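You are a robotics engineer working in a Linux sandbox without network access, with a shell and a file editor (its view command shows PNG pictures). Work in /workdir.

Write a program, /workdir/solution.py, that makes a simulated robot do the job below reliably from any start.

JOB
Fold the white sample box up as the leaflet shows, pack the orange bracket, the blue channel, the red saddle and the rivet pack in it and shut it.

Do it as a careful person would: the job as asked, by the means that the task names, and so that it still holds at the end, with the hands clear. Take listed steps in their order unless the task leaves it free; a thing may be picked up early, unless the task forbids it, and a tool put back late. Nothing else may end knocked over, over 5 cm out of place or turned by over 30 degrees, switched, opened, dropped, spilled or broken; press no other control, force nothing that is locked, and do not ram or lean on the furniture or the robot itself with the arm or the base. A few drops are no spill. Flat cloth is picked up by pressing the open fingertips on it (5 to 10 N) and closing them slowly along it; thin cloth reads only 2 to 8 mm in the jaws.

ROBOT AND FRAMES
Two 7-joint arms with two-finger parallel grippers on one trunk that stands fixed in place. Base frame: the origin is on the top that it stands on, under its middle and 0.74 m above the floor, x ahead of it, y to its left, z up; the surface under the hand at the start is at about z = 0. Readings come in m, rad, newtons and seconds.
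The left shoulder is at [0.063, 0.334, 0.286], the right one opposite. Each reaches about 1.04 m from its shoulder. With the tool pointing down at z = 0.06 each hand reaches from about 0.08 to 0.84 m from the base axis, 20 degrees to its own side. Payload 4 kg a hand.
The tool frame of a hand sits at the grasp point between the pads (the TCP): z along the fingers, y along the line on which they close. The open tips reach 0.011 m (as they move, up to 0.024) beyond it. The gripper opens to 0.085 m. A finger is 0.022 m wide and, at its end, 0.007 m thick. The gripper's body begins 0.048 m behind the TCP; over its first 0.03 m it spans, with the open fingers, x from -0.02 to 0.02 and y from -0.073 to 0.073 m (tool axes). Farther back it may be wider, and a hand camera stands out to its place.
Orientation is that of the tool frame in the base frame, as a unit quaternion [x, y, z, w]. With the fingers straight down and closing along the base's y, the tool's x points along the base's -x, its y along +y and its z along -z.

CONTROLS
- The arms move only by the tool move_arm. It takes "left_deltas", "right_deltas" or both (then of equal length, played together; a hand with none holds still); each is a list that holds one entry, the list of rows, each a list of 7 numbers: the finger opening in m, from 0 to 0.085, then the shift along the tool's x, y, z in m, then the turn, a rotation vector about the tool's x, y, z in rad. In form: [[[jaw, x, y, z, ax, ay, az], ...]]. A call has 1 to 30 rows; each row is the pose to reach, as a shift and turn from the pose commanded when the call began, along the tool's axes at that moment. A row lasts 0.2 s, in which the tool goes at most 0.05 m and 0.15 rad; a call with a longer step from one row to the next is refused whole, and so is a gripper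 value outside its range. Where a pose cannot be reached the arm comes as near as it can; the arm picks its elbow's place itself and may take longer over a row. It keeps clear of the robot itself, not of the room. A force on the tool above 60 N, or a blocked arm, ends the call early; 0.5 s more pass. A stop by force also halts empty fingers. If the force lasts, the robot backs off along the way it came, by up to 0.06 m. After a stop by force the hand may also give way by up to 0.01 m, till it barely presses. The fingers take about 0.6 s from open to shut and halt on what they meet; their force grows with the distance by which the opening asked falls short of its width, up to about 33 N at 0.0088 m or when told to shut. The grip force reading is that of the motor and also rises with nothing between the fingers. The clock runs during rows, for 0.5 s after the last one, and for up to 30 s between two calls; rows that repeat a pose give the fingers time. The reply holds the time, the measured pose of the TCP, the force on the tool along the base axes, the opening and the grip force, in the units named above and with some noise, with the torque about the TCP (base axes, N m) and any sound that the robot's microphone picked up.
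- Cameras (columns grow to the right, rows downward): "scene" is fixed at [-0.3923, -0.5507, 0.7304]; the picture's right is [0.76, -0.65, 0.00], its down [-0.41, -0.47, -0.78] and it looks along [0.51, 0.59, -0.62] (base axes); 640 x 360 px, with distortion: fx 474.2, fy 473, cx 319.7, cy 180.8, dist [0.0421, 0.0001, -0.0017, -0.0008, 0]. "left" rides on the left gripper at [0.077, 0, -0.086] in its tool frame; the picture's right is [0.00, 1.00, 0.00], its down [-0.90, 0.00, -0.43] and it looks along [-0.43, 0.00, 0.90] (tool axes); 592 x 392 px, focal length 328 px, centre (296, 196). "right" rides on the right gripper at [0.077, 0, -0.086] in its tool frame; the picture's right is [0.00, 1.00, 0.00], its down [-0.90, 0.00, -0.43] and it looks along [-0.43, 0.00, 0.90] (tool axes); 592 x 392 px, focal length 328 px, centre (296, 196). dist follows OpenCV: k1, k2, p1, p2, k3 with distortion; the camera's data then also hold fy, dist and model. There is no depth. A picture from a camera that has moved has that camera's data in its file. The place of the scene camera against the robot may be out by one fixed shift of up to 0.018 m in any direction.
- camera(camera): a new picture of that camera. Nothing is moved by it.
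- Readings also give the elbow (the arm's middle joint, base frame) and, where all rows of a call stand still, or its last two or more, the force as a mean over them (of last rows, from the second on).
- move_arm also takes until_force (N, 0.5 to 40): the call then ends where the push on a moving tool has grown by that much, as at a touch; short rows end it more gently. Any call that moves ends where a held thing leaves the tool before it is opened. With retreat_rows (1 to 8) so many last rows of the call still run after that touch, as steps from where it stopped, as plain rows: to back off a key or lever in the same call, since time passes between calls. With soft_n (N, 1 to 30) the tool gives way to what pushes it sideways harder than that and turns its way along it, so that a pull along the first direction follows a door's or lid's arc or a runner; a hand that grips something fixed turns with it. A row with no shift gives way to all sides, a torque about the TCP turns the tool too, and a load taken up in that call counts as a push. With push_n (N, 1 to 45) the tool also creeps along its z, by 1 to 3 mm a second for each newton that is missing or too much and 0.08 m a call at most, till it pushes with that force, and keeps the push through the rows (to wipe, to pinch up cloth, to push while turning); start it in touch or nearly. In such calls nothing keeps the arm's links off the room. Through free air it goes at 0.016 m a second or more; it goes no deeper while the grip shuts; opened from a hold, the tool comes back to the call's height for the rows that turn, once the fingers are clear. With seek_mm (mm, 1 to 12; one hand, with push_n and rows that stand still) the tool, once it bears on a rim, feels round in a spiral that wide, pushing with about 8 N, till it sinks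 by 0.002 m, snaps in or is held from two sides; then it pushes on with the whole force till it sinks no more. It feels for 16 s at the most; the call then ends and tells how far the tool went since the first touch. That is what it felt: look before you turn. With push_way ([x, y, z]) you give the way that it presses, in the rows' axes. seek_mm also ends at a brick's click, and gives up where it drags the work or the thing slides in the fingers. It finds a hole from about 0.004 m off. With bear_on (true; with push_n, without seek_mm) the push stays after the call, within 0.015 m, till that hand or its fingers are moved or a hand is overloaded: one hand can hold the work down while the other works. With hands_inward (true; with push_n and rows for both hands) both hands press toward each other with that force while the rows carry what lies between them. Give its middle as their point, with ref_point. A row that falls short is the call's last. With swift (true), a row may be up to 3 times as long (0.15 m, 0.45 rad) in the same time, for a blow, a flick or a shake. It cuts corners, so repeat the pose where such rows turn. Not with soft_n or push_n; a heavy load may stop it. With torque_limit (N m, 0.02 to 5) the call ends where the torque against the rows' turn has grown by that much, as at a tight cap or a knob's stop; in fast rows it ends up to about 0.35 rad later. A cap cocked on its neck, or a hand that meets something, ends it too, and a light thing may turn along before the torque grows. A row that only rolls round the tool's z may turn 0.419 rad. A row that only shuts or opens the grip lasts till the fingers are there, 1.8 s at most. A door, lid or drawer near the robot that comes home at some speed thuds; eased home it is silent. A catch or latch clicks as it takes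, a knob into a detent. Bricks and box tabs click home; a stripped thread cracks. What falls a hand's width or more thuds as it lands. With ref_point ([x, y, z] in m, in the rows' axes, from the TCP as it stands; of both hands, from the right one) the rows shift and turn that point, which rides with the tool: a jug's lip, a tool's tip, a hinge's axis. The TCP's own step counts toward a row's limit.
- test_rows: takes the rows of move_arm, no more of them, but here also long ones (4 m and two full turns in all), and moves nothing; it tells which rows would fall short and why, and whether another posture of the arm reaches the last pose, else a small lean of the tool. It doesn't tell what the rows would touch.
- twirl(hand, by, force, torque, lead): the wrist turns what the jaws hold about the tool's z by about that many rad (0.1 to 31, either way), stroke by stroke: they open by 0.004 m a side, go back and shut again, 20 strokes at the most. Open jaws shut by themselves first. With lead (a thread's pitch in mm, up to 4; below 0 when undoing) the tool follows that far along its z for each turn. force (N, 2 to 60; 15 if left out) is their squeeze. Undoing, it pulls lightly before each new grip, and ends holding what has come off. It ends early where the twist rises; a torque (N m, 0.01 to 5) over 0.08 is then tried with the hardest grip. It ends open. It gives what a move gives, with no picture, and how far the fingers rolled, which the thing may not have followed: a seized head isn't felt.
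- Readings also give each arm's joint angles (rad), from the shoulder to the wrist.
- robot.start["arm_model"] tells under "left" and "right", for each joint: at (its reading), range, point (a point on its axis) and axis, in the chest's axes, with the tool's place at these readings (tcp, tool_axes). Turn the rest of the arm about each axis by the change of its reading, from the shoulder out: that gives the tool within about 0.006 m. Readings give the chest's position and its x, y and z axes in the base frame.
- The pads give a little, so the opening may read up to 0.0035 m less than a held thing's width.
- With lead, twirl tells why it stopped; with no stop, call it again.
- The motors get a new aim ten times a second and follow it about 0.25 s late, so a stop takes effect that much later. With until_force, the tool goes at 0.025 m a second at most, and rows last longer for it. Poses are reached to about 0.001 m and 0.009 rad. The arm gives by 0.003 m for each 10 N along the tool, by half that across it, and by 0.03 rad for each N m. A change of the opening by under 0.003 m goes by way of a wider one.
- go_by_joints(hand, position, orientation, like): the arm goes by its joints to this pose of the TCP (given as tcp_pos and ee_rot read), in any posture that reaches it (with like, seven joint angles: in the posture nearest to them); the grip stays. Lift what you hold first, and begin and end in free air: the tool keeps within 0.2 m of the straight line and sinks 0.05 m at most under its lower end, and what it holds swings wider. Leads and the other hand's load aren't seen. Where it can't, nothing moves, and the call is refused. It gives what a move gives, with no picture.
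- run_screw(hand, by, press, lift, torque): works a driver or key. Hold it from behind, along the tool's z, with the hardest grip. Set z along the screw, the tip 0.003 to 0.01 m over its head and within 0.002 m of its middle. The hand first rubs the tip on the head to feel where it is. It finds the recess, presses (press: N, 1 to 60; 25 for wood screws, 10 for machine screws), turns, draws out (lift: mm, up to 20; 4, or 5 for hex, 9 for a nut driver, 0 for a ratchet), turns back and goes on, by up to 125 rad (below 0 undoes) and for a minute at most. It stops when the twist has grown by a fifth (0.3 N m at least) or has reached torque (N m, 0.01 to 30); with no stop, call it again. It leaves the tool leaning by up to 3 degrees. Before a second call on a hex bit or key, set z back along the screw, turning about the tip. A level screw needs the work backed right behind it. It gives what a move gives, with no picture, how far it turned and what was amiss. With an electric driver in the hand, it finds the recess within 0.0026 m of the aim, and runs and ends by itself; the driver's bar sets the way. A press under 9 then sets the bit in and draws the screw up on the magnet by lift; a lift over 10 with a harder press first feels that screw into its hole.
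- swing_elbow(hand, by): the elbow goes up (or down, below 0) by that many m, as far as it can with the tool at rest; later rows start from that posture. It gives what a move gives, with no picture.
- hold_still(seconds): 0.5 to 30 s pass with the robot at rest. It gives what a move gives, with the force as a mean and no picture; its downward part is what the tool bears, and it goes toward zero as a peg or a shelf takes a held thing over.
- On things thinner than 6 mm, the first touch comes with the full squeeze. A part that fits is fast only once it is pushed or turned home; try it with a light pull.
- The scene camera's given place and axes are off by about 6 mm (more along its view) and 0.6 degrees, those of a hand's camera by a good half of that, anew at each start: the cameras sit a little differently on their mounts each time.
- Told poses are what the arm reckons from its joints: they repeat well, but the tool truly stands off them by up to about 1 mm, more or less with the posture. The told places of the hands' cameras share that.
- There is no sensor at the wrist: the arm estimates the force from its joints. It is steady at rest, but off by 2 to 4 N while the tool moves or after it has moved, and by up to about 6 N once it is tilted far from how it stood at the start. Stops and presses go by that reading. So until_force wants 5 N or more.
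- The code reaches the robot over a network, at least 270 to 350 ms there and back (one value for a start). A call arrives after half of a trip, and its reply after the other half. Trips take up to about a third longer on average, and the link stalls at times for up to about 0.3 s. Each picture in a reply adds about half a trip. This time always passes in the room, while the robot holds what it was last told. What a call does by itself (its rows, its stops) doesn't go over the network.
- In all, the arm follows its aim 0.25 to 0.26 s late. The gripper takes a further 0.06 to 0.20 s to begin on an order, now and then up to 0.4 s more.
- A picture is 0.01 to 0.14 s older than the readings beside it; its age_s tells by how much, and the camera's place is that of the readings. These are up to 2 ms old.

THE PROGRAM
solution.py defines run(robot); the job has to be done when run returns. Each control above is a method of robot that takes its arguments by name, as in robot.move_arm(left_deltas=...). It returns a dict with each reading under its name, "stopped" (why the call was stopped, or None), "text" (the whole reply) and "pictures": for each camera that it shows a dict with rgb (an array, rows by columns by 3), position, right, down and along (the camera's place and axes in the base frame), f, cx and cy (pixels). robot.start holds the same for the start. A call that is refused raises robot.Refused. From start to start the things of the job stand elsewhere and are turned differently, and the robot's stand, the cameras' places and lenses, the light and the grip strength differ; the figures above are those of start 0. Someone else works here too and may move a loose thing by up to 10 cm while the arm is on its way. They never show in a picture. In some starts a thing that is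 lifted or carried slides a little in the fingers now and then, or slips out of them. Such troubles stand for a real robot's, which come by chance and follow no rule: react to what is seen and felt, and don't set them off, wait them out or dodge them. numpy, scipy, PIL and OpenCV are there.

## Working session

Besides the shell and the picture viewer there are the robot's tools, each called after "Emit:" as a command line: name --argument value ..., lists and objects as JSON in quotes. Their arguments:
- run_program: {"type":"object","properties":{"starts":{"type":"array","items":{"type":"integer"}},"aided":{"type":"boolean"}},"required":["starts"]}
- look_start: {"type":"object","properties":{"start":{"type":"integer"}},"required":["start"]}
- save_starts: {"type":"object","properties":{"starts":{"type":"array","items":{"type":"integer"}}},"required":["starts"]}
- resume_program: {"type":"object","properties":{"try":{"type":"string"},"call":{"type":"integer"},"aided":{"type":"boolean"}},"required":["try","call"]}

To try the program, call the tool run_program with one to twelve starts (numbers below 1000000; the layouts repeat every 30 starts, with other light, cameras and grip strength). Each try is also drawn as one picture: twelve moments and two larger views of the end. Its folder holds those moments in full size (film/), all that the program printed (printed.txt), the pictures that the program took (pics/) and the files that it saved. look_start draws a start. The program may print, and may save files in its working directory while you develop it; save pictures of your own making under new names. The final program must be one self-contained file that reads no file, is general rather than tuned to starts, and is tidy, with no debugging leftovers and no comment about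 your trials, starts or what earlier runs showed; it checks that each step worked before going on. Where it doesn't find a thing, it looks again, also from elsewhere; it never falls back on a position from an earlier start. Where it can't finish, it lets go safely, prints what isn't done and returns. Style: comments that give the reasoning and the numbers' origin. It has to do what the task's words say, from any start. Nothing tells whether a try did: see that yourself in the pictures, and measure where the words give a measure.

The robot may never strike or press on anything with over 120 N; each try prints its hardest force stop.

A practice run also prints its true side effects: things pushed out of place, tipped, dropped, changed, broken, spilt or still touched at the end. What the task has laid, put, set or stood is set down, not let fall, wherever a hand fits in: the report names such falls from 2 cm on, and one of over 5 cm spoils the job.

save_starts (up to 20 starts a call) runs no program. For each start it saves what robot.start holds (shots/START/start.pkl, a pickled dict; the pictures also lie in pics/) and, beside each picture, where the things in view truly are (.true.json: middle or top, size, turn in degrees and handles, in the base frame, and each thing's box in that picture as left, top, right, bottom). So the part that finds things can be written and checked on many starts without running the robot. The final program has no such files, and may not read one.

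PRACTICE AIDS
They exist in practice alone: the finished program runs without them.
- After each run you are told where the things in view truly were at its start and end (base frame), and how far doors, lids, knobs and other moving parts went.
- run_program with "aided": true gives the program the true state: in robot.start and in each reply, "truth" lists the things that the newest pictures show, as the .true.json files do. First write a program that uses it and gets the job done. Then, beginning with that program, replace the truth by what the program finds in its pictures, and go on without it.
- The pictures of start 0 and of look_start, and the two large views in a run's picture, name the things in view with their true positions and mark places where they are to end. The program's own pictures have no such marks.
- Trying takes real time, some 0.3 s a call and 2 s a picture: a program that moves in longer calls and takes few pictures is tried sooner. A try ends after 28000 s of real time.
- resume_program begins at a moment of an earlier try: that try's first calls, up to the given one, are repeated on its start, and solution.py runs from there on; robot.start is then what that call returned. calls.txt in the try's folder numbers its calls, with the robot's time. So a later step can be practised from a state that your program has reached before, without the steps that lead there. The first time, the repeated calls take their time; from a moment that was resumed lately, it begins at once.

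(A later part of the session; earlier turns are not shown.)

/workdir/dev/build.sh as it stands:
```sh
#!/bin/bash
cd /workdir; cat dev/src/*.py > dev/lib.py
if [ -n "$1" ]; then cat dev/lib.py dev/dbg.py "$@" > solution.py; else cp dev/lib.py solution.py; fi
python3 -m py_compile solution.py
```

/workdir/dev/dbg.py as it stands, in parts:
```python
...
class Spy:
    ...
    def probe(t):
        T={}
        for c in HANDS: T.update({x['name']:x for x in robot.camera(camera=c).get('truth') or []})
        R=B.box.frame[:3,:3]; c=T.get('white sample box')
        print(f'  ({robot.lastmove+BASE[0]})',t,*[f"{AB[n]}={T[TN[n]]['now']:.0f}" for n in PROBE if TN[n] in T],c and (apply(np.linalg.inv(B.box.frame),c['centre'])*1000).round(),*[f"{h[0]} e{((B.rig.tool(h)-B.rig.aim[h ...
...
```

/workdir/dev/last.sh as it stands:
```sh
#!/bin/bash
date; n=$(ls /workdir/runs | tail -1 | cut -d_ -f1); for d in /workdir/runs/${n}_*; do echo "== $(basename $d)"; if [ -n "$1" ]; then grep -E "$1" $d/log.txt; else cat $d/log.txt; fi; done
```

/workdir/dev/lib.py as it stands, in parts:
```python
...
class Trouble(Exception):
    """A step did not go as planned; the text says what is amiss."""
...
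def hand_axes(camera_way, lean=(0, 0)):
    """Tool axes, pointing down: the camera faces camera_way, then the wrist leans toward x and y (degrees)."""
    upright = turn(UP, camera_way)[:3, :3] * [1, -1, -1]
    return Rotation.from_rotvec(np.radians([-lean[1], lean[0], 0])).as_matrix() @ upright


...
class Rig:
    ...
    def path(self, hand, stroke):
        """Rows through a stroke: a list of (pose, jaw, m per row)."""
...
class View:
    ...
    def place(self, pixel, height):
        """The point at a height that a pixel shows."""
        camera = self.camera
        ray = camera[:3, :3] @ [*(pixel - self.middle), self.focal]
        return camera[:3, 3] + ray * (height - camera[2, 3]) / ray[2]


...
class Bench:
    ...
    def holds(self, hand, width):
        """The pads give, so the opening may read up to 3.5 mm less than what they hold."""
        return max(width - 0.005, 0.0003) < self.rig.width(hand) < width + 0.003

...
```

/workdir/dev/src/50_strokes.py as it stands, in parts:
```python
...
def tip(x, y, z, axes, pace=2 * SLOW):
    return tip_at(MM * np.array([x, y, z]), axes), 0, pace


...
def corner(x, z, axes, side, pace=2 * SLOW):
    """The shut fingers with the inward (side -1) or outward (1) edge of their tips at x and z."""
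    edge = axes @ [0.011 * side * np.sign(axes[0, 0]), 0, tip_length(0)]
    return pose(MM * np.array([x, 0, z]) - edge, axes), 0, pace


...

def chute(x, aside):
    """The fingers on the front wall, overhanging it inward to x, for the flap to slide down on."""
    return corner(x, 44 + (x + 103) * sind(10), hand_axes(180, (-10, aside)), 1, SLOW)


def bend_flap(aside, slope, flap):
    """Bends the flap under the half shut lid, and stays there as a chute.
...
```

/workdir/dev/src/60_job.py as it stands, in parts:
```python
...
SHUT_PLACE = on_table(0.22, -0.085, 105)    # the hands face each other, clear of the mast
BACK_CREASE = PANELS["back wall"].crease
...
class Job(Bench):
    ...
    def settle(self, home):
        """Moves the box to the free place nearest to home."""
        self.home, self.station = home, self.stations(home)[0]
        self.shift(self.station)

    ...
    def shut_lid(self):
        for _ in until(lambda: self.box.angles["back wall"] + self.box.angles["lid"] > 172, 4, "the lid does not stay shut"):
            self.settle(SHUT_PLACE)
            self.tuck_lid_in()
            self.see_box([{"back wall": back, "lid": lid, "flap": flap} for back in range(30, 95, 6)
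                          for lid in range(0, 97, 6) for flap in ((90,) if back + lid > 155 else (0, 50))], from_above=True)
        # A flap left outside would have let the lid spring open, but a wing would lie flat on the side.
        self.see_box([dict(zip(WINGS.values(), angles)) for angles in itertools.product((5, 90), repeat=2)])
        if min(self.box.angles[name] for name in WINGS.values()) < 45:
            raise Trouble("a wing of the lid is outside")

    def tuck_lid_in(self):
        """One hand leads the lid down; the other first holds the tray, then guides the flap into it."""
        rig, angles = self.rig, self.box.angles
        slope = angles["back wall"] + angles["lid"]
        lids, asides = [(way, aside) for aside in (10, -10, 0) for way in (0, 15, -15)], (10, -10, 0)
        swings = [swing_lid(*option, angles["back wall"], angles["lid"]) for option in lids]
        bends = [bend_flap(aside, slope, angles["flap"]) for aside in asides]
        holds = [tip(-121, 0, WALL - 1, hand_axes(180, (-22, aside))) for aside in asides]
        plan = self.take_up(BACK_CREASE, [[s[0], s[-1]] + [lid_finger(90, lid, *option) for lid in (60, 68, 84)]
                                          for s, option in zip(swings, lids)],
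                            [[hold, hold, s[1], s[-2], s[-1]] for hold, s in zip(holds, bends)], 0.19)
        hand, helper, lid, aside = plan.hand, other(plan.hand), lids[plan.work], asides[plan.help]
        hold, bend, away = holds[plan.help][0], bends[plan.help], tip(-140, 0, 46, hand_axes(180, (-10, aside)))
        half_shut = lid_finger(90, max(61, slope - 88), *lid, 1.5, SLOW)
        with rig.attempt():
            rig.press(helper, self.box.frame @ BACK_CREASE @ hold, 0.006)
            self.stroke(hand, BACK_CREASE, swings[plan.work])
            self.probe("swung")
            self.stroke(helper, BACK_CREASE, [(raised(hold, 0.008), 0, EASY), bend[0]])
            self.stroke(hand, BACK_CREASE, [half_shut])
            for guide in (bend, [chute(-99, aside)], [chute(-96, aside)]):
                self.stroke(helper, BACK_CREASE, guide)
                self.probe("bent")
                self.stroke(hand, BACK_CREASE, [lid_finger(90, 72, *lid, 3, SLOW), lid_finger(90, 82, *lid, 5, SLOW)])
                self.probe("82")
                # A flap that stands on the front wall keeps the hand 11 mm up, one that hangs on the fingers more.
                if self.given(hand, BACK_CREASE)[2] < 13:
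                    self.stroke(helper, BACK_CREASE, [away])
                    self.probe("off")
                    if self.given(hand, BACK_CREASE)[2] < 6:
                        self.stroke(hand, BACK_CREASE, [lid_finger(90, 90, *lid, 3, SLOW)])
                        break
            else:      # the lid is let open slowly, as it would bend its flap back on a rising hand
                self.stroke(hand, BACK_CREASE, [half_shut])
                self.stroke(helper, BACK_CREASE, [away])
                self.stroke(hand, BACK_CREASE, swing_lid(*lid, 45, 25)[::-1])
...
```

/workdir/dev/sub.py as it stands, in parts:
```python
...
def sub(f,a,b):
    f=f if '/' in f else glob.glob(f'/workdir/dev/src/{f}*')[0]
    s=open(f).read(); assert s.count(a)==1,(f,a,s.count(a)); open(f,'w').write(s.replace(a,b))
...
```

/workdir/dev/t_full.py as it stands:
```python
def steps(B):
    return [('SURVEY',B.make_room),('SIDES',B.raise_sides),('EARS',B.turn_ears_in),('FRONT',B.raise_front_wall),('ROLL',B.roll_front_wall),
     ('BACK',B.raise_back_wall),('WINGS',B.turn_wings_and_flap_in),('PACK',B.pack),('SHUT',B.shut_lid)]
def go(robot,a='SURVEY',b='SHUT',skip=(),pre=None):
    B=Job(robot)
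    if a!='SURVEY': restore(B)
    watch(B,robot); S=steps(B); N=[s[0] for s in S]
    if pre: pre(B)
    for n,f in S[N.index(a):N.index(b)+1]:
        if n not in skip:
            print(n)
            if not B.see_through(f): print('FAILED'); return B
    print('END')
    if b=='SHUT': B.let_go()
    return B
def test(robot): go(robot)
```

```bash
cd /workdir && dev/last.sh
```

```text
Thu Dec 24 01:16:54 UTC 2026
== 076_start1
WINGS
#309 t906 box 230,-59,90 s0.90 tilt44 e+1.2-0.7-0.1 FW=90/89 WT=90/86 IW=90/93 BW=44/0 LS=90/0 LW=91/91 RS=90/89 RW=92/91 LB=87/0 LF=90/0 RB=85/86 RF=90/90
   press r 0.0135 [-2.2, -6.1, 27.9]
#319 t936 box 235,-61,92 s0.90 tilt44 e+1.2-1.8+0.1 FL=10/11
#323 t940 box 234,-61,92 s0.90 tilt44 e+0.6-1.1+0.0
   press r 0.014 [-3.0, -6.9, 27.4]
#333 t968 box 236,-63,92 s0.90 tilt44 e+0.2-0.6+0.0 FL=44/51
#336 t977 box 235,-62,92 s0.84 tilt44 e+0.8+0.3-0.4 LS=90/89 LF=90/90
#340 t984 box 235,-64,93 s0.84 e-1.6+0.9+0.2
SHUT
#343 t989 box 235,-62,92 s0.86 e-0.7+0.0-0.5 BW=44/43
#351 t1002 box 220,-85,105 s0.81 e-1.3+0.3-0.1
#356 t1025 box 220,-83,105 s0.83 e+0.5-0.8+0.2
  (360) swung BW=91 LID=50 FL=51 LW=91 RW=91 [-1.0, 0.0, 2.0] l e[-0.1,0.3,1.1] F[3,0,3] r e[-0.1,-0.2,5.5] F[-2,3,16]
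  (365) bent BW=89 LID=66 FL=63 LW=91 RW=91 [4.0, 1.0, 2.0] l e[-0.2,-0.1,0.4] F[2,0,0] r e[-0.7,0.1,-0.0] F[-2,1,0]
  (368) 82 BW=87 LID=90 FL=-38 [12.0, 0.0, 2.0] l e[7.0,-0.3,7.9] F[18,0,20] r e[-8.5,-0.1,-2.2] F[-19,1,-2]
  (371) bent BW=87 LID=90 FL=-38 [12.0, 0.0, 2.0] l e[1.0,0.0,1.9] F[4,2,5] r e[-0.7,-0.7,-0.4] F[-4,1,-1]
  (374) 82 BW=87 LID=89 FL=-29 [16.0, 1.0, 2.0] l e[0.1,0.3,2.8] F[3,0,5] r e[-0.2,-0.6,-0.5] F[-3,1,0]
  (377) bent BW=87 LID=89 FL=-29 [16.0, 1.0, 2.0] l e[0.1,0.3,2.8] F[2,0,5] r e[-0.3,-0.3,-0.5] F[-3,0,0]
  (380) 82 BW=87 LID=90 FL=-25 [17.0, 1.0, 2.0] l e[0.0,0.2,2.1] F[2,2,5] r e[-0.4,-0.2,-0.5] F[-2,1,0]
#393 t1092 box 225,-99,106 s0.82 e-0.4-1.2-0.1 BW=50/43 LID=54/52 FL=-6/-5 LW=91/89 RW=92/89
#398 t1135 box 225,-100,106 s0.83 e-1.3-0.4+0.1 BW=52/52 LID=52/52 LB=87/88
#406 t1149 box 221,-85,105 s0.83 e-0.9-0.3+0.1
   plan l ease 0.52 w2 h1
#412 t1166 box 221,-84,105 s0.81 e-0.2-0.9+0.2 BW=50/52 LID=54/52
  (415) swung BW=80 LID=65 FL=-5 LW=86 RW=89 [0.0, 1.0, 2.0] l e[-0.1,0.3,1.2] F[4,1,2] r e[-0.1,-0.1,5.7] F[-1,3,17]
  (420) bent BW=84 LID=76 FL=-9 LW=90 RW=89 [17.0, 2.0, 2.0] l e[-0.0,0.1,0.5] F[1,0,0] r e[-0.2,0.4,0.3] F[-1,0,0]
  (423) 82 BW=87 LID=89 FL=-46 RW=89 [17.0, 2.0, 2.0] l e[0.4,0.1,2.8] F[4,-1,7] r e[-0.6,0.1,-0.2] F[-2,-1,-1]
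  (426) off BW=87 LID=91 FL=-7 RW=89 [17.0, 2.0, 2.0] l e[0.3,0.0,0.6] F[0,-1,3] r e[-0.2,0.3,0.4] F[-1,0,0]
#437 t1218 box 221,-123,106 s0.85 e-0.8-0.6-0.1 LID=58/54 FL=-8/-6
#442 t1261 box 221,-124,106 s0.82 e-1.0-0.8+0.4 BW=52/52 LID=55/54
#450 t1274 box 220,-83,105 s0.83 e-1.0-0.9+0.0 LID=53/53
   plan l ease 0.52 w2 h1
#456 t1292 box 220,-82,105 s0.80 e-0.1-1.0-0.3 BW=49/51 LID=56/53
  (459) swung BW=78 LID=66 FL=-6 LW=90 RW=88 [-0.0, 1.0, 2.0] l e[0.0,-0.1,1.1] F[2,0,2] r e[0.3,-0.2,5.7] F[-2,2,17]
  (464) bent BW=84 LID=74 FL=-8 LW=89 RW=90 [13.0, 1.0, 2.0] l e[5.0,-0.2,1.8] F[12,1,7] r e[-5.5,-1.2,1.4] F[-16,1,4]
  (467) 82 BW=87 LID=89 FL=-54 [14.0, 1.0, 2.0] l e[-0.4,0.1,3.0] F[4,0,10] r e[-0.4,-0.2,-0.8] F[-4,1,-2]
  (470) off BW=87 LID=92 FL=-11 RW=90 [15.0, 1.0, 2.0] l e[-0.4,0.1,0.6] F[-1,-2,3] r e[0.3,-0.0,-0.1] F[-1,0,2]
#481 t1342 box 216,-104,106 s0.82 e-1.1-1.1-0.1 LID=58/55 FL=-10/-10
#486 t1385 box 216,-104,106 s0.81 e-1.2-0.3+0.3 BW=52/52 LID=55/55
#494 t1398 box 219,-83,105 s0.82 e-0.8-0.3+0.1 LID=53/54
Traceback (most recent call last):
  File "solution.py",line 1892,in run
  File "solution.py",line 2002,in test
  File "solution.py",line 1981,in go
  File "solution.py",line 1828,in see_through
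  File "solution.py",line 1764,in shut_lid
  File "solution.py",line 1996,in t2
KeyError
```

```bash
cd /workdir && python3 - <<'E'
import sys; sys.path.insert(0,'dev')
from sub import *
s=open('dev/src/50_strokes.py').read()
s=s[:s.index('def chute(')]+'''def bend_flap(aside, path):
    """The inner edge of the fingertips along a path (x, z) in front of the flap."""
    return [corner(x, z, hand_axes(180, (-8, aside)), 1) for x, z in path]


# The path that bends the flap under the half shut lid. It sinks less than the flap's edge would,
# which keeps the lid pressed on the hand that holds it. It ends 6.5 mm beyond the inner wall's
# face, which allows for the arm's give and for the error in the box's place.
BEND = [(-140, 56), (-134, 62), (-120, 62), (-112, 56), (-107, 51), (-103, 48)]


'''
open('dev/src/50_strokes.py','w').write(s)
sub('60','''        bends = [bend_flap(aside, slope, angles["flap"]) for aside in asides]''','''        path = BEND if slope < 155 else [(-134, 48), (-120, 48), BEND[-1]]      # the flap may be on the front wall already
        bends = [bend_flap(aside, path) for aside in asides]''')
sub('60','''        hold, bend, away = holds[plan.help][0], bends[plan.help], tip(-140, 0, 46, hand_axes(180, (-10, aside)))''','''        hold, bend, away = holds[plan.help][0], bends[plan.help], bend_flap(aside, [(-130, 50)])''')
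sub('60','[chute(-99, aside)], [chute(-96, aside)]','bend_flap(aside, [(-99, 47)]), bend_flap(aside, [(-96, 47)])')
s=open('dev/src/60_job.py').read().replace('BACK_CREASE, [away])','BACK_CREASE, away)'); open('dev/src/60_job.py','w').write(s)
sub('60','''            self.settle(SHUT_PLACE)
''','''            if self.box.angles["flap"] < 10:
                raise Trouble("the flap has lost its crease")
            self.settle(SHUT_PLACE)
''')
E
cat > dev/t.py <<'E'
def test(robot):
    def pre(B):
        t=B.tuck_lid_in; m=[0]
        def t2():
            m[0]+=1
            if m[0]>1: raise KeyError
            t()
        B.tuck_lid_in=t2
        s=B.stroke
        def s2(h,c,st):
            if len(st)==6 and c is BACK_CREASE:
                for k in range(1,6): s(h,c,st[k:k+1]); B.probe(k)
            else: s(h,c,st)
        B.stroke=s2
    go(robot,'SHUT',pre=pre)
E
python3 dev/resume.py 076_start1 351; dev/build.sh dev/state.py dev/t_full.py dev/t.py; tail -3 runs/076_start1/calls.txt | cut -c1-100; head -2 runs/076_start1/calls.txt | cut -c1-100
```

```text
resume call 349
492 1397.8 s move_arm
493 1398.1 s camera
494 1398.6 s camera
1 1.5 s move_arm
2 12.0 s go_by_joints
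```

Emit:
resume_program --try "076_start1" --call 349 --aided true

```text
start 1: the program ran to its end; ended at 1104 s after 53 calls; force stops 0; side effects: none; picture: runs/077_start1/film.png
truly, at the start (base frame, m): white sample box middle [0.209, -0.003, 0.002], turned 103.0 degrees; orange bracket middle [0.211, -0.195, 0.014], turned 158.0 degrees; white sample box inside top [0.208, -0.003, 0.003], turned 103.0 degrees; blue channel middle [0.173, -0.286, 0.012], turned 67.0 degrees; red saddle middle [0.079, 0.242, 0.012], turned 128.0 degrees; rivet pack middle [0.002, -0.183, 0.012], turned -165.0 degrees; white sample box inner wall middle [0.33, 0.025, 0.002], turned to 0.0 degrees (shut 90.0, open 0.0); white sample box wall top middle [0.309, 0.02, 0.002], turned to -0.0 degrees (shut 90.0, open 0.0); white sample box front wall middle [0.286, 0.015, 0.002], turned to -0.0 degrees (shut 90.0, open 0.0); white sample box left front ear middle [0.313, -0.098, 0.002], turned to 0.0 degrees (shut 90.0, open 0.0); white sample box right front ear middle [0.262, 0.128, 0.002], turned to 0.0 degrees (shut 90.0, open 0.0); white sample box left side middle [0.235, -0.116, 0.002], turned to 0.0 degrees (shut 90.0, open 0.0); white sample box right side middle [0.184, 0.111, 0.002], turned to 0.0 degrees (shut 90.0, open 0.0); white sample box back wall middle [0.133, -0.02, 0.002], turned to -0.0 degrees (shut 90.0, open 0.0); white sample box left back ear middle [0.159, -0.133, 0.002], turned to 0.0 degrees (shut 90.0, open 0.0); white sample box right back ear middle [0.108, 0.093, 0.002], turned to 0.0 degrees (shut 90.0, open 0.0)
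truly, at the end (base frame, m): orange bracket middle [0.244, -0.349, 0.014], turned 158.0 degrees; white sample box inside top [0.22, -0.083, 0.003], turned 15.0 degrees; blue channel middle [0.173, -0.286, 0.012], turned 67.0 degrees; red saddle middle [0.18, 0.292, 0.012], turned 129.0 degrees; rivet pack middle [0.277, -0.252, 0.012], turned -97.0 degrees; white sample box wall top middle [0.235, -0.139, 0.041], turned to 85.2 degrees (shut 90.0, open 0.0); white sample box front wall middle [0.236, -0.142, 0.021], turned to 89.2 degrees (shut 90.0, open 0.0); white sample box inner wall middle [0.234, -0.135, 0.022], turned to 93.7 degrees (shut 90.0, open 0.0); white sample box lid flap middle [0.233, -0.132, 0.022], turned to 86.4 degrees (shut 90.0, open 0.0); white sample box right lid wing middle [0.308, -0.057, 0.025], turned to 90.9 degrees (shut 90.0, open 0.0); white sample box right side middle [0.314, -0.06, 0.021], turned to 89.2 degrees (shut 90.0, open 0.0); white sample box lid middle [0.219, -0.079, 0.039], turned to 93.3 degrees (shut 90.0, open 0.0); white sample box right back ear middle [0.277, -0.012, 0.021], turned to 89.4 degrees (shut 90.0, open 0.0); white sample box back wall middle [0.205, -0.027, 0.021], turned to 88.4 degrees (shut 90.0, open 0.0); white sample box left side middle [0.127, -0.11, 0.021], turned to 89.2 degrees (shut 90.0, open 0.0)
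truly, parts that move: white sample box inner wall turns from 90 (shut) to 0 (open) degrees: 0 at the start, 0 to 93.7 on the way, 93.7 at the end; white sample box wall top turns from 90 (shut) to 0 (open) degrees: -0 at the start, -0 to 85.5 on the way, 85.2 at the end; white sample box front wall turns from 90 (shut) to 0 (open) degrees: -0 at the start, -0 to 89.4 on the way, 89.2 at the end; white sample box left front ear turns from 90 (shut) to 0 (open) degrees: 0 at the start, 0 to 0 on the way, 0 at the end; white sample box right front ear turns from 90 (shut) to 0 (open) degrees: 0 at the start, 0 to 89.5 on the way, 89.5 at the end; white sample box left side turns from 90 (shut) to 0 (open) degrees: 0 at the start, 0 to 89.2 on the way, 89.2 at the end; white sample box right side turns from 90 (shut) to 0 (open) degrees: 0 at the start, 0 to 89.3 on the way, 89.2 at the end; white sample box back wall turns from 90 (shut) to 0 (open) degrees: -0 at the start, -0 to 90.7 on the way, 88.4 at the end
```

```bash
cd /workdir && dev/last.sh | grep -v File
```

```text
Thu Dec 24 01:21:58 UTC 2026
== 077_start1
SHUT
   plan l ease 0.45 w2 h1
#354 t1023 box 220,-83,105 s0.82 e+0.6-1.1+0.2 FW=90/89 WT=90/85 IW=90/94 BW=44/43 FL=44/51 LS=90/0 LW=91/91 RS=90/0 RW=92/91 LB=87/88 LF=90/0 RB=85/0 RF=90/90
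  (358) swung BW=91 LID=50 FL=51 LW=91 RW=91 [-1.0, 1.0, 2.0] l e[-0.4,0.6,1.4] F[4,1,3] r e[-0.2,-0.3,5.6] F[-2,3,17]
  (363) 1 BW=91 LID=59 FL=51 LW=91 RW=91 [-1.0, 1.0, 2.0] l e[-0.6,0.5,1.9] F[1,0,3] r e[-0.4,0.1,0.8] F[-1,1,0]
  (366) 2 BW=91 LID=59 FL=51 LW=91 RW=91 [-1.0, 1.0, 2.0] l e[-0.6,0.5,1.8] F[1,0,3] r e[-0.2,-0.0,0.1] F[0,0,-1]
  (369) 3 BW=89 LID=59 FL=70 LW=91 RW=91 [-1.0, 1.0, 2.0] l e[0.8,0.5,2.2] F[3,0,4] r e[-1.5,-0.1,-0.5] F[-5,0,0]
  (372) 4 BW=89 LID=59 FL=83 LW=91 RW=91 [-1.0, 1.0, 2.0] l e[1.0,0.6,2.3] F[4,0,5] r e[-1.7,-0.1,-0.3] F[-4,-1,0]
  (375) 5 BW=89 LID=60 FL=92 LW=91 RW=91 [-1.0, 1.0, 2.0] l e[1.0,0.6,2.1] F[4,1,4] r e[-1.5,-0.1,-0.7] F[-5,2,0]
  (375) bent BW=89 LID=60 FL=92 LW=91 RW=91 [-1.0, 1.0, 2.0] l e[1.0,0.6,2.1] F[4,1,4] r e[-1.5,-0.1,-0.7] F[-5,2,0]
  (380) 82 BW=90 LID=80 FL=107 LW=91 RW=91 [-1.0, 1.0, 1.0] l e[0.0,0.8,6.0] F[7,0,15] r e[-3.0,0.2,-2.5] F[-7,1,0]
  (383) off BW=89 LID=87 FL=92 LW=91 RW=91 [-1.0, 1.0, 2.0] l e[-0.2,0.6,1.5] F[3,0,3] r e[0.2,0.2,-0.4] F[0,0,-2]
#394 t1083 box 219,-87,105 s0.81 e-1.1+1.5+0.3 BW=84/88 LID=92/93 FL=90/86 RS=90/89 RB=85/89
#396 t1083 box 219,-86,105 s0.85 e-0.9+1.6+0.3 RW=90/91
END
```

```bash
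cd /workdir; dev/build.sh dev/t_full.py; cp -r dev/src dev/src_078
```

```text
(no output)
```

Emit:
run_program --starts '[30,32,34,37,42,45,46,51,58,38,40,41]' --aided true

```text
start 30: the program ran to its end; ended at 1468 s after 546 calls; force stops 0; side effects: none; picture: runs/078_start30/film.png
truly, at the start (base frame, m): white sample box middle [0.117, -0.159, 0.002], turned -102.0 degrees; orange bracket middle [0.004, 0.17, 0.014], turned 27.0 degrees; white sample box inside top [0.118, -0.159, 0.003], turned -102.0 degrees; blue channel middle [0.179, 0.088, 0.012], turned -112.0 degrees; red saddle middle [0.191, -0.323, 0.012], turned 115.0 degrees; rivet pack middle [0.395, 0.046, 0.012], turned -180.0 degrees; leaflet middle [0.485, -0.218, 0.133], turned -98.0 degrees; white sample box left lid wing middle [0.29, -0.086, 0.002], turned to 0.0 degrees (shut 90.0, open 0.0); white sample box right lid wing middle [0.247, -0.294, 0.002], turned to 0.0 degrees (shut 90.0, open 0.0); white sample box lid flap middle [0.334, -0.204, 0.002], turned to 0.0 degrees (shut 90.0, open 0.0); white sample box left back ear middle [0.217, -0.061, 0.002], turned to 0.0 degrees (shut 90.0, open 0.0); duct tape middle [0.54, 0.37, 0.024], turned -90.0 degrees; white sample box right back ear middle [0.17, -0.288, 0.002], turned to 0.0 degrees (shut 90.0, open 0.0); white sample box lid middle [0.266, -0.19, 0.002], turned to -0.0 degrees (shut 90.0, open 0.0); white sample box left side middle [0.14, -0.045, 0.002], turned to 0.0 degrees (shut 90.0, open 0.0); white sample box back wall middle [0.194, -0.175, 0.002], turned to -0.0 degrees (shut 90.0, open 0.0)
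truly, at the end (base frame, m): white sample box inside top [0.219, -0.083, 0.003], turned 15.0 degrees; leaflet middle [0.488, -0.219, 0.133], turned -99.0 degrees; white sample box wall top middle [0.234, -0.139, 0.041], turned to 84.4 degrees (shut 90.0, open 0.0); white sample box front wall middle [0.235, -0.142, 0.021], turned to 89.2 degrees (shut 90.0, open 0.0); white sample box inner wall middle [0.233, -0.136, 0.022], turned to 94.5 degrees (shut 90.0, open 0.0); white sample box lid flap middle [0.232, -0.132, 0.022], turned to 87.6 degrees (shut 90.0, open 0.0); white sample box right lid wing middle [0.308, -0.059, 0.024], turned to 90.7 degrees (shut 90.0, open 0.0); white sample box right side middle [0.313, -0.06, 0.021], turned to 89.4 degrees (shut 90.0, open 0.0); white sample box lid middle [0.218, -0.08, 0.039], turned to 92.4 degrees (shut 90.0, open 0.0); white sample box back wall middle [0.205, -0.028, 0.021], turned to 89.5 degrees (shut 90.0, open 0.0); white sample box left lid wing middle [0.13, -0.105, 0.024], turned to 90.7 degrees (shut 90.0, open 0.0); white sample box left side middle [0.126, -0.11, 0.021], turned to 89.1 degrees (shut 90.0, open 0.0)
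truly, parts that move: white sample box left lid wing turns from 90 (shut) to 0 (open) degrees: 0 at the start, -0.1 to 159.3 on the way, 90.7 at the end; white sample box right lid wing turns from 90 (shut) to 0 (open) degrees: 0 at the start, 0 to 159.9 on the way, 90.7 at the end; white sample box lid flap turns from 90 (shut) to 0 (open) degrees: 0 at the start, 0 to 108 on the way, 87.6 at the end; white sample box left back ear turns from 90 (shut) to 0 (open) degrees: 0 at the start, -36.2 to 157.1 on the way, 89.5 at the end; white sample box right back ear turns from 90 (shut) to 0 (open) degrees: 0 at the start, -36.6 to 158.7 on the way, 90.1 at the end; white sample box lid turns from 90 (shut) to 0 (open) degrees: -0 at the start, -0.2 to 92.4 on the way, 92.4 at the end; white sample box left side turns from 90 (shut) to 0 (open) degrees: 0 at the start, 0 to 148.4 on the way, 89.1 at the end; white sample box back wall turns from 90 (shut) to 0 (open) degrees: -0 at the start, -0.6 to 90.7 on the way, 89.5 at the end

start 32: the program ran to its end; ended at 1635 s after 616 calls; force stops 0; side effects: none; picture: runs/078_start32/film.png
truly, at the start (base frame, m): white sample box middle [0.146, 0.003, 0.002], turned -99.0 degrees; orange bracket middle [0.21, 0.19, 0.014], turned -136.0 degrees; white sample box inside top [0.147, 0.003, 0.003], turned -99.0 degrees; blue channel middle [0.113, 0.235, 0.012], turned 169.0 degrees; red saddle middle [0.057, -0.198, 0.012], turned 125.0 degrees; rivet pack middle [0.313, 0.19, 0.012], turned 73.0 degrees; leaflet middle [0.497, 0.099, 0.133], turned -93.0 degrees; duct tape middle [0.54, 0.47, 0.024], turned -90.0 degrees; white sample box lid flap middle [0.364, -0.032, 0.002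], turned to 0.0 degrees (shut 90.0, open 0.0); white sample box left lid wing middle [0.315, 0.084, 0.002], turned to 0.0 degrees (shut 90.0, open 0.0); white sample box lid middle [0.296, -0.021, 0.002], turned to -0.0 degrees (shut 90.0, open 0.0); white sample box left back ear middle [0.241, 0.105, 0.002], turned to 0.0 degrees (shut 90.0, open 0.0); white sample box back wall middle [0.224, -0.009, 0.002], turned to -0.0 degrees (shut 90.0, open 0.0); white sample box right lid wing middle [0.282, -0.126, 0.002], turned to 0.0 degrees (shut 90.0, open 0.0); white sample box left side middle [0.164, 0.118, 0.002], turned to 0.0 degrees (shut 90.0, open 0.0); white sample box right back ear middle [0.204, -0.123, 0.002], turned to 0.0 degrees (shut 90.0, open 0.0)
truly, at the end (base frame, m): white sample box inside top [0.218, -0.081, 0.003], turned 15.0 degrees; leaflet middle [0.501, 0.097, 0.133], turned -92.0 degrees; white sample box wall top middle [0.233, -0.137, 0.041], turned to 84.8 degrees (shut 90.0, open 0.0); white sample box front wall middle [0.234, -0.14, 0.021], turned to 89.2 degrees (shut 90.0, open 0.0); white sample box inner wall middle [0.232, -0.133, 0.022], turned to 94.1 degrees (shut 90.0, open 0.0); white sample box lid flap middle [0.231, -0.13, 0.022], turned to 87.2 degrees (shut 90.0, open 0.0); white sample box right lid wing middle [0.306, -0.055, 0.025], turned to 90.8 degrees (shut 90.0, open 0.0); white sample box right side middle [0.312, -0.058, 0.021], turned to 89.2 degrees (shut 90.0, open 0.0); white sample box lid middle [0.217, -0.077, 0.039], turned to 92.7 degrees (shut 90.0, open 0.0); white sample box right back ear middle [0.276, -0.009, 0.021], turned to 89.4 degrees (shut 90.0, open 0.0); white sample box back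 wall middle [0.203, -0.026, 0.021], turned to 89.0 degrees (shut 90.0, open 0.0); white sample box left lid wing middle [0.129, -0.104, 0.025], turned to 89.4 degrees (shut 90.0, open 0.0); white sample box left side middle [0.125, -0.108, 0.021], turned to 89.1 degrees (shut 90.0, open 0.0); duct tape middle [0.54, 0.47, 0.024], turned -90.0 degrees
truly, parts that move: white sample box lid flap turns from 90 (shut) to 0 (open) degrees: 0 at the start, 0 to 106.3 on the way, 87.2 at the end; white sample box left lid wing turns from 90 (shut) to 0 (open) degrees: 0 at the start, -0.1 to 157.5 on the way, 89.4 at the end; white sample box lid turns from 90 (shut) to 0 (open) degrees: -0 at the start, -0.2 to 92.7 on the way, 92.7 at the end; white sample box left back ear turns from 90 (shut) to 0 (open) degrees: 0 at the start, -35.1 to 156.7 on the way, 89.4 at the end; white sample box back wall turns from 90 (shut) to 0 (open) degrees: -0 at the start, -0.4 to 90.7 on the way, 89 at the end; white sample box right lid wing turns from 90 (shut) to 0 (open) degrees: 0 at the start, 0 to 159.7 on the way, 90.8 at the end; white sample box left side turns from 90 (shut) to 0 (open) degrees: 0 at the start, 0 to 148.2 on the way, 89.1 at the end; white sample box right back ear turns from 90 (shut) to 0 (open) degrees: 0 at the start, -35.6 to 151.9 on the way, 89.4 at the end

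start 34: the program ran to its end; ended at 1225 s after 474 calls; force stops 0; side effects: none; picture: runs/078_start34/film.png
truly, at the start (base frame, m): white sample box middle [0.145, 0.088, 0.002], turned 93.0 degrees; white sample box inside top [0.143, 0.088, 0.003], turned 93.0 degrees; red saddle middle [0.286, 0.364, 0.012], turned -124.0 degrees; white sample box left front ear middle [0.231, -0.023, 0.002], turned to 0.0 degrees (shut 90.0, open 0.0); white sample box right front ear middle [0.218, 0.208, 0.002], turned to 0.0 degrees (shut 90.0, open 0.0); white sample box inner wall middle [0.269, 0.095, 0.002], turned to 0.0 degrees (shut 90.0, open 0.0); white sample box wall top middle [0.246, 0.094, 0.002], turned to -0.0 degrees (shut 90.0, open 0.0)
truly, at the end (base frame, m): white sample box inside top [0.22, -0.082, 0.003], turned 15.0 degrees; white sample box wall top middle [0.235, -0.138, 0.041], turned to 77.6 degrees (shut 90.0, open 0.0); white sample box front wall middle [0.236, -0.141, 0.021], turned to 89.4 degrees (shut 90.0, open 0.0); white sample box inner wall middle [0.234, -0.134, 0.023], turned to 101.1 degrees (shut 90.0, open 0.0); white sample box lid flap middle [0.233, -0.131, 0.021], turned to 87.5 degrees (shut 90.0, open 0.0); white sample box right lid wing middle [0.308, -0.057, 0.024], turned to 90.7 degrees (shut 90.0, open 0.0); white sample box right side middle [0.314, -0.059, 0.021], turned to 89.5 degrees (shut 90.0, open 0.0); white sample box lid middle [0.219, -0.079, 0.038], turned to 92.6 degrees (shut 90.0, open 0.0); white sample box back wall middle [0.205, -0.027, 0.021], turned to 89.7 degrees (shut 90.0, open 0.0); white sample box left side middle [0.127, -0.109, 0.021], turned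 to 89.2 degrees (shut 90.0, open 0.0)
truly, parts that move: white sample box left front ear turns from 90 (shut) to 0 (open) degrees: 0 at the start, -40 to 148.9 on the way, 89.5 at the end; white sample box right front ear turns from 90 (shut) to 0 (open) degrees: 0 at the start, -39.7 to 156.7 on the way, 89.5 at the end; white sample box inner wall turns from 90 (shut) to 0 (open) degrees: 0 at the start, 0 to 125.8 on the way, 101.1 at the end; white sample box wall top turns from 90 (shut) to 0 (open) degrees: -0 at the start, -0.1 to 80.5 on the way, 77.6 at the end; white sample box front wall turns from 90 (shut) to 0 (open) degrees: -0 at the start, -0 to 90.7 on the way, 89.4 at the end; white sample box back wall turns from 90 (shut) to 0 (open) degrees: -0 at the start, -0.2 to 90.7 on the way, 89.7 at the end; white sample box lid turns from 90 (shut) to 0 (open) degrees: -0 at the start, -0.1 to 92.6 on the way, 92.6 at the end; white sample box left back ear turns from 90 (shut) to 0 (open) degrees: 0 at the start, -40 to 155.8 on the way, 89.5 at the end

start 37: the program ran to its end; ended at 1128 s after 429 calls; force stops 0; side effects: none; picture: runs/078_start37/film.png
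truly, at the start (base frame, m): white sample box middle [0.231, -0.011, 0.002], turned 83.0 degrees; orange bracket middle [0.262, -0.269, 0.014], turned -44.0 degrees; white sample box inside top [0.229, -0.011, 0.003], turned 83.0 degrees; blue channel middle [0.195, -0.258, 0.012], turned -81.0 degrees; red saddle middle [0.128, 0.177, 0.012], turned -146.0 degrees; rivet pack middle [0.333, -0.336, 0.012], turned -173.0 degrees; white sample box inner wall middle [0.354, -0.026, 0.002], turned to 0.0 degrees (shut 90.0, open 0.0); white sample box wall top middle [0.332, -0.023, 0.002], turned to -0.0 degrees (shut 90.0, open 0.0); white sample box front wall middle [0.309, -0.021, 0.002], turned to -0.0 degrees (shut 90.0, open 0.0); white sample box right front ear middle [0.324, 0.094, 0.002], turned to 0.0 degrees (shut 90.0, open 0.0); white sample box left front ear middle [0.296, -0.136, 0.002], turned to 0.0 degrees (shut 90.0, open 0.0)
truly, at the end (base frame, m): white sample box inside top [0.219, -0.082, 0.003], turned 15.0 degrees; white sample box wall top middle [0.234, -0.137, 0.041], turned to 84.9 degrees (shut 90.0, open 0.0); white sample box front wall middle [0.235, -0.141, 0.021], turned to 89.2 degrees (shut 90.0, open 0.0); white sample box inner wall middle [0.233, -0.134, 0.022], turned to 94.0 degrees (shut 90.0, open 0.0); white sample box lid flap middle [0.232, -0.13, 0.023], turned to 87.5 degrees (shut 90.0, open 0.0); white sample box right lid wing middle [0.308, -0.056, 0.025], turned to 90.6 degrees (shut 90.0, open 0.0); white sample box right side middle [0.313, -0.058, 0.021], turned to 89.3 degrees (shut 90.0, open 0.0); white sample box lid middle [0.218, -0.078, 0.039], turned to 92.4 degrees (shut 90.0, open 0.0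); white sample box right back ear middle [0.278, -0.01, 0.021], turned to 89.4 degrees (shut 90.0, open 0.0); white sample box back wall middle [0.205, -0.026, 0.021], turned to 89.0 degrees (shut 90.0, open 0.0); white sample box left side middle [0.126, -0.108, 0.021], turned to 89.1 degrees (shut 90.0, open 0.0)
truly, parts that move: white sample box inner wall turns from 90 (shut) to 0 (open) degrees: 0 at the start, 0 to 126.5 on the way, 94 at the end; white sample box wall top turns from 90 (shut) to 0 (open) degrees: -0 at the start, -0 to 87.6 on the way, 84.9 at the end; white sample box front wall turns from 90 (shut) to 0 (open) degrees: -0 at the start, -0 to 90.7 on the way, 89.2 at the end; white sample box right front ear turns from 90 (shut) to 0 (open) degrees: 0 at the start, -40.1 to 155.4 on the way, 89.5 at the end; white sample box left front ear turns from 90 (shut) to 0 (open) degrees: 0 at the start, -42.1 to 150 on the way, 89.5 at the end; white sample box left side turns from 90 (shut) to 0 (open) degrees: 0 at the start, 0 to 149.6 on the way, 89.1 at the end; white sample box right side turns from 90 (shut) to 0 (open) degrees: 0 at the start, 0 to 148.9 on the way, 89.3 at the end; white sample box back wall turns from 90 (shut) to 0 (open) degrees: -0 at the start, -0.5 to 90.7 on the way, 89 at the end

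start 42: the program ran to its end; ended at 1515 s after 472 calls; force stops 0; side effects: none; picture: runs/078_start42/film.png
truly, at the start (base frame, m): white sample box middle [0.161, 0.087, 0.002], turned 112.0 degrees; orange bracket middle [0.193, -0.174, 0.014], turned -133.0 degrees; blue channel middle [0.102, -0.129, 0.012], turned -164.0 degrees; red saddle middle [0.208, 0.344, 0.012], turned -96.0 degrees; rivet pack middle [0.028, -0.234, 0.012], turned -53.0 degrees; white sample box inner wall middle [0.276, 0.134, 0.002], turned to 0.0 degrees (shut 90.0, open 0.0); white sample box wall top middle [0.255, 0.125, 0.002], turned to -0.0 degrees (shut 90.0, open 0.0); white sample box left front ear middle [0.278, 0.01, 0.002], turned to 0.0 degrees (shut 90.0, open 0.0); white sample box right front ear middle [0.191, 0.225, 0.002], turned to 0.0 degrees (shut 90.0, open 0.0); white sample box front wall middle [0.234, 0.117, 0.002], turned to -0.0 degrees (shut 90.0, open 0.0); white sample box left side middle [0.204, -0.021, 0.002], turned to 0.0 degrees (shut 90.0, open 0.0)
truly, at the end (base frame, m): white sample box middle [0.221, -0.016, 0.002], turned 87.0 degrees; orange bracket middle [0.181, -0.379, 0.014], turned -63.0 degrees; white sample box inside top [0.22, -0.016, 0.003], turned 87.0 degrees; blue channel middle [0.212, -0.284, 0.012], turned -167.0 degrees; red saddle middle [0.208, 0.344, 0.012], turned -96.0 degrees; rivet pack middle [0.028, -0.234, 0.012], turned -53.0 degrees; white sample box left front ear middle [0.276, -0.094, 0.024], turned to 84.1 degrees (shut 90.0, open 0.0); white sample box right front ear middle [0.281, 0.055, 0.024], turned to 88.8 degrees (shut 90.0, open 0.0); white sample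 box left side middle [0.216, -0.115, 0.021], turned to 83.5 degrees (shut 90.0, open 0.0); white sample box right side middle [0.226, 0.082, 0.021], turned to 83.5 degrees (shut 90.0, open 0.0); white sample box inner wall middle [0.345, -0.022, 0.001], turned to -0.7 degrees (shut 90.0, open 0.0); white sample box wall top middle [0.323, -0.021, 0.002], turned to -1.1 degrees (shut 90.0, open 0.0); white sample box front wall middle [0.3, -0.02, 0.002], turned to 0.1 degrees (shut 90.0, open 0.0); white sample box left back ear middle [0.161, -0.09, 0.023], turned to 88.8 degrees (shut 90.0, open 0.0); white sample box right back ear middle [0.168, 0.063, 0.023], turned to 86.6 degrees (shut 90.0, open 0.0); white sample box back wall middle [0.143, -0.013, 0.002], turned to 0.1 degrees (shut 90.0, open 0.0)
truly, parts that move: white sample box inner wall turns from 90 (shut) to 0 (open) degrees: 0 at the start, -1.5 to 0 on the way, -0.7 at the end; white sample box wall top turns from 90 (shut) to 0 (open) degrees: -0 at the start, -1.5 to -0 on the way, -1.1 at the end; white sample box left front ear turns from 90 (shut) to 0 (open) degrees: 0 at the start, -37.4 to 149.1 on the way, 84.1 at the end; white sample box right front ear turns from 90 (shut) to 0 (open) degrees: 0 at the start, -38.9 to 156.7 on the way, 88.8 at the end; white sample box front wall turns from 90 (shut) to 0 (open) degrees: -0 at the start, -0.9 to 1 on the way, 0.1 at the end; white sample box left side turns from 90 (shut) to 0 (open) degrees: 0 at the start, 0 to 148.5 on the way, 83.5 at the end; white sample box back wall turns from 90 (shut) to 0 (open) degrees: -0 at the start, -0 to 0.3 on the way, 0.1 at the end; white sample box lid turns from 90 (shut) to 0 (open) degrees: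 -0 at the start, -0.2 to 0.1 on the way, -0.2 at the end

start 45: the program ran to its end; ended at 1638 s after 523 calls; force stops 0; side effects: none; picture: runs/078_start45/film.png
truly, at the start (base frame, m): white sample box middle [0.101, -0.171, 0.002], turned 157.0 degrees; orange bracket middle [0.415, 0.139, 0.014], turned 71.0 degrees; blue channel middle [0.202, 0.243, 0.012], turned 100.0 degrees; red saddle middle [0.176, -0.368, 0.012], turned -13.0 degrees; rivet pack middle [0.211, 0.147, 0.012], turned 24.0 degrees; leaflet middle [0.452, -0.193, 0.133], turned -76.0 degrees; duct tape middle [0.54, 0.37, 0.024], turned -90.0 degrees; white sample box left front ear middle [0.239, -0.142, 0.002], turned to 0.0 degrees (shut 90.0, open 0.0); white sample box left side middle [0.209, -0.216, 0.002], turned to 0.0 degrees (shut 90.0, open 0.0); white sample box inner wall middle [0.149, -0.056, 0.002], turned to 0.0 degrees (shut 90.0, open 0.0); white sample box wall top middle [0.141, -0.077, 0.002], turned to -0.0 degrees (shut 90.0, open 0.0)
truly, at the end (base frame, m): white sample box middle [0.221, -0.258, 0.005], turned 24.0 degrees; orange bracket middle [0.373, 0.419, 0.014], turned 69.0 degrees; white sample box inside top [0.22, -0.256, 0.007], turned 24.0 degrees; blue channel middle [0.244, 0.323, 0.012], turned 101.0 degrees; red saddle middle [0.214, -0.38, 0.012], turned -13.0 degrees; rivet pack middle [0.372, 0.323, 0.012], turned 22.0 degrees; leaflet middle [0.491, -0.227, 0.133], turned -82.0 degrees; white sample box right side middle [0.312, -0.218, 0.025], turned to 79.9 degrees (shut 90.0, open 0.0); white sample box right front ear middle [0.313, -0.279, 0.03], turned to 87.0 degrees (shut 90.0, open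 0.0); white sample box right back ear middle [0.269, -0.173, 0.026], turned to 84.4 degrees (shut 90.0, open 0.0); white sample box inner wall middle [0.255, -0.337, 0.048], turned to 81.2 degrees (shut 90.0, open 0.0); white sample box right lid wing middle [0.258, -0.079, 0.025], turned to 1.3 degrees (shut 90.0, open 0.0); white sample box wall top middle [0.258, -0.345, 0.03], turned to 10.0 degrees (shut 90.0, open 0.0); white sample box front wall middle [0.251, -0.328, 0.018], turned to 30.3 degrees (shut 90.0, open 0.0); white sample box back wall middle [0.189, -0.186, 0.002], turned to -1.0 degrees (shut 90.0, open 0.0); white sample box lid middle [0.162, -0.123, 0.024], turned to 27.2 degrees (shut 90.0, open 0.0)
truly, parts that move: white sample box left front ear turns from 90 (shut) to 0 (open) degrees: 0 at the start, -39.8 to 151 on the way, 85.9 at the end; white sample box left side turns from 90 (shut) to 0 (open) degrees: 0 at the start, -0.1 to 150.1 on the way, 42.4 at the end; white sample box inner wall turns from 90 (shut) to 0 (open) degrees: 0 at the start, -1 to 149.6 on the way, 81.2 at the end; white sample box wall top turns from 90 (shut) to 0 (open) degrees: -0 at the start, -1.4 to 25.1 on the way, 10 at the end; white sample box front wall turns from 90 (shut) to 0 (open) degrees: -0 at the start, -0 to 89.3 on the way, 30.3 at the end; white sample box right front ear turns from 90 (shut) to 0 (open) degrees: 0 at the start, -17.8 to 154.5 on the way, 87 at the end; white sample box right side turns from 90 (shut) to 0 (open) degrees: 0 at the start, 0 to 142.7 on the way, 79.9 at the end; white sample box back wall turns from 90 (shut) to 0 (open) degrees: -0 at the start, -1.7 to 7.4 on the way, -1 at the end

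start 46: the program ran to its end; ended at 1243 s after 481 calls; force stops 0; side effects: none; picture: runs/078_start46/film.png
truly, at the start (base frame, m): white sample box middle [0.19, 0.05, 0.002], turned 92.0 degrees; orange bracket middle [0.282, -0.323, 0.014], turned 170.0 degrees; white sample box inside top [0.188, 0.05, 0.003], turned 92.0 degrees; blue channel middle [0.252, -0.218, 0.012], turned 64.0 degrees; red saddle middle [0.082, 0.204, 0.012], turned -58.0 degrees; rivet pack middle [0.02, -0.232, 0.012], turned -70.0 degrees; white sample box inner wall middle [0.314, 0.055, 0.002], turned to 0.0 degrees (shut 90.0, open 0.0); white sample box wall top middle [0.291, 0.054, 0.002], turned to -0.0 degrees (shut 90.0, open 0.0); white sample box front wall middle [0.269, 0.053, 0.002], turned to -0.0 degrees (shut 90.0, open 0.0); white sample box left front ear middle [0.274, -0.062, 0.002], turned to 0.0 degrees (shut 90.0, open 0.0)
truly, at the end (base frame, m): white sample box middle [0.219, -0.084, 0.002], turned 15.0 degrees; white sample box inside top [0.219, -0.082, 0.003], turned 15.0 degrees; white sample box wall top middle [0.234, -0.138, 0.041], turned to 86.7 degrees (shut 90.0, open 0.0); white sample box front wall middle [0.234, -0.141, 0.021], turned to 89.2 degrees (shut 90.0, open 0.0); white sample box inner wall middle [0.233, -0.134, 0.022], turned to 92.3 degrees (shut 90.0, open 0.0); white sample box lid flap middle [0.232, -0.131, 0.021], turned to 87.6 degrees (shut 90.0, open 0.0); white sample box right lid wing middle [0.307, -0.057, 0.024], turned to 91.0 degrees (shut 90.0, open 0.0); white sample box right side middle [0.313, -0.059, 0.021], turned to 89.3 degrees (shut 90.0, open 0.0); white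 sample box lid middle [0.218, -0.079, 0.038], turned to 92.5 degrees (shut 90.0, open 0.0); white sample box back wall middle [0.204, -0.027, 0.021], turned to 89.7 degrees (shut 90.0, open 0.0); white sample box left side middle [0.126, -0.109, 0.021], turned to 89.2 degrees (shut 90.0, open 0.0)
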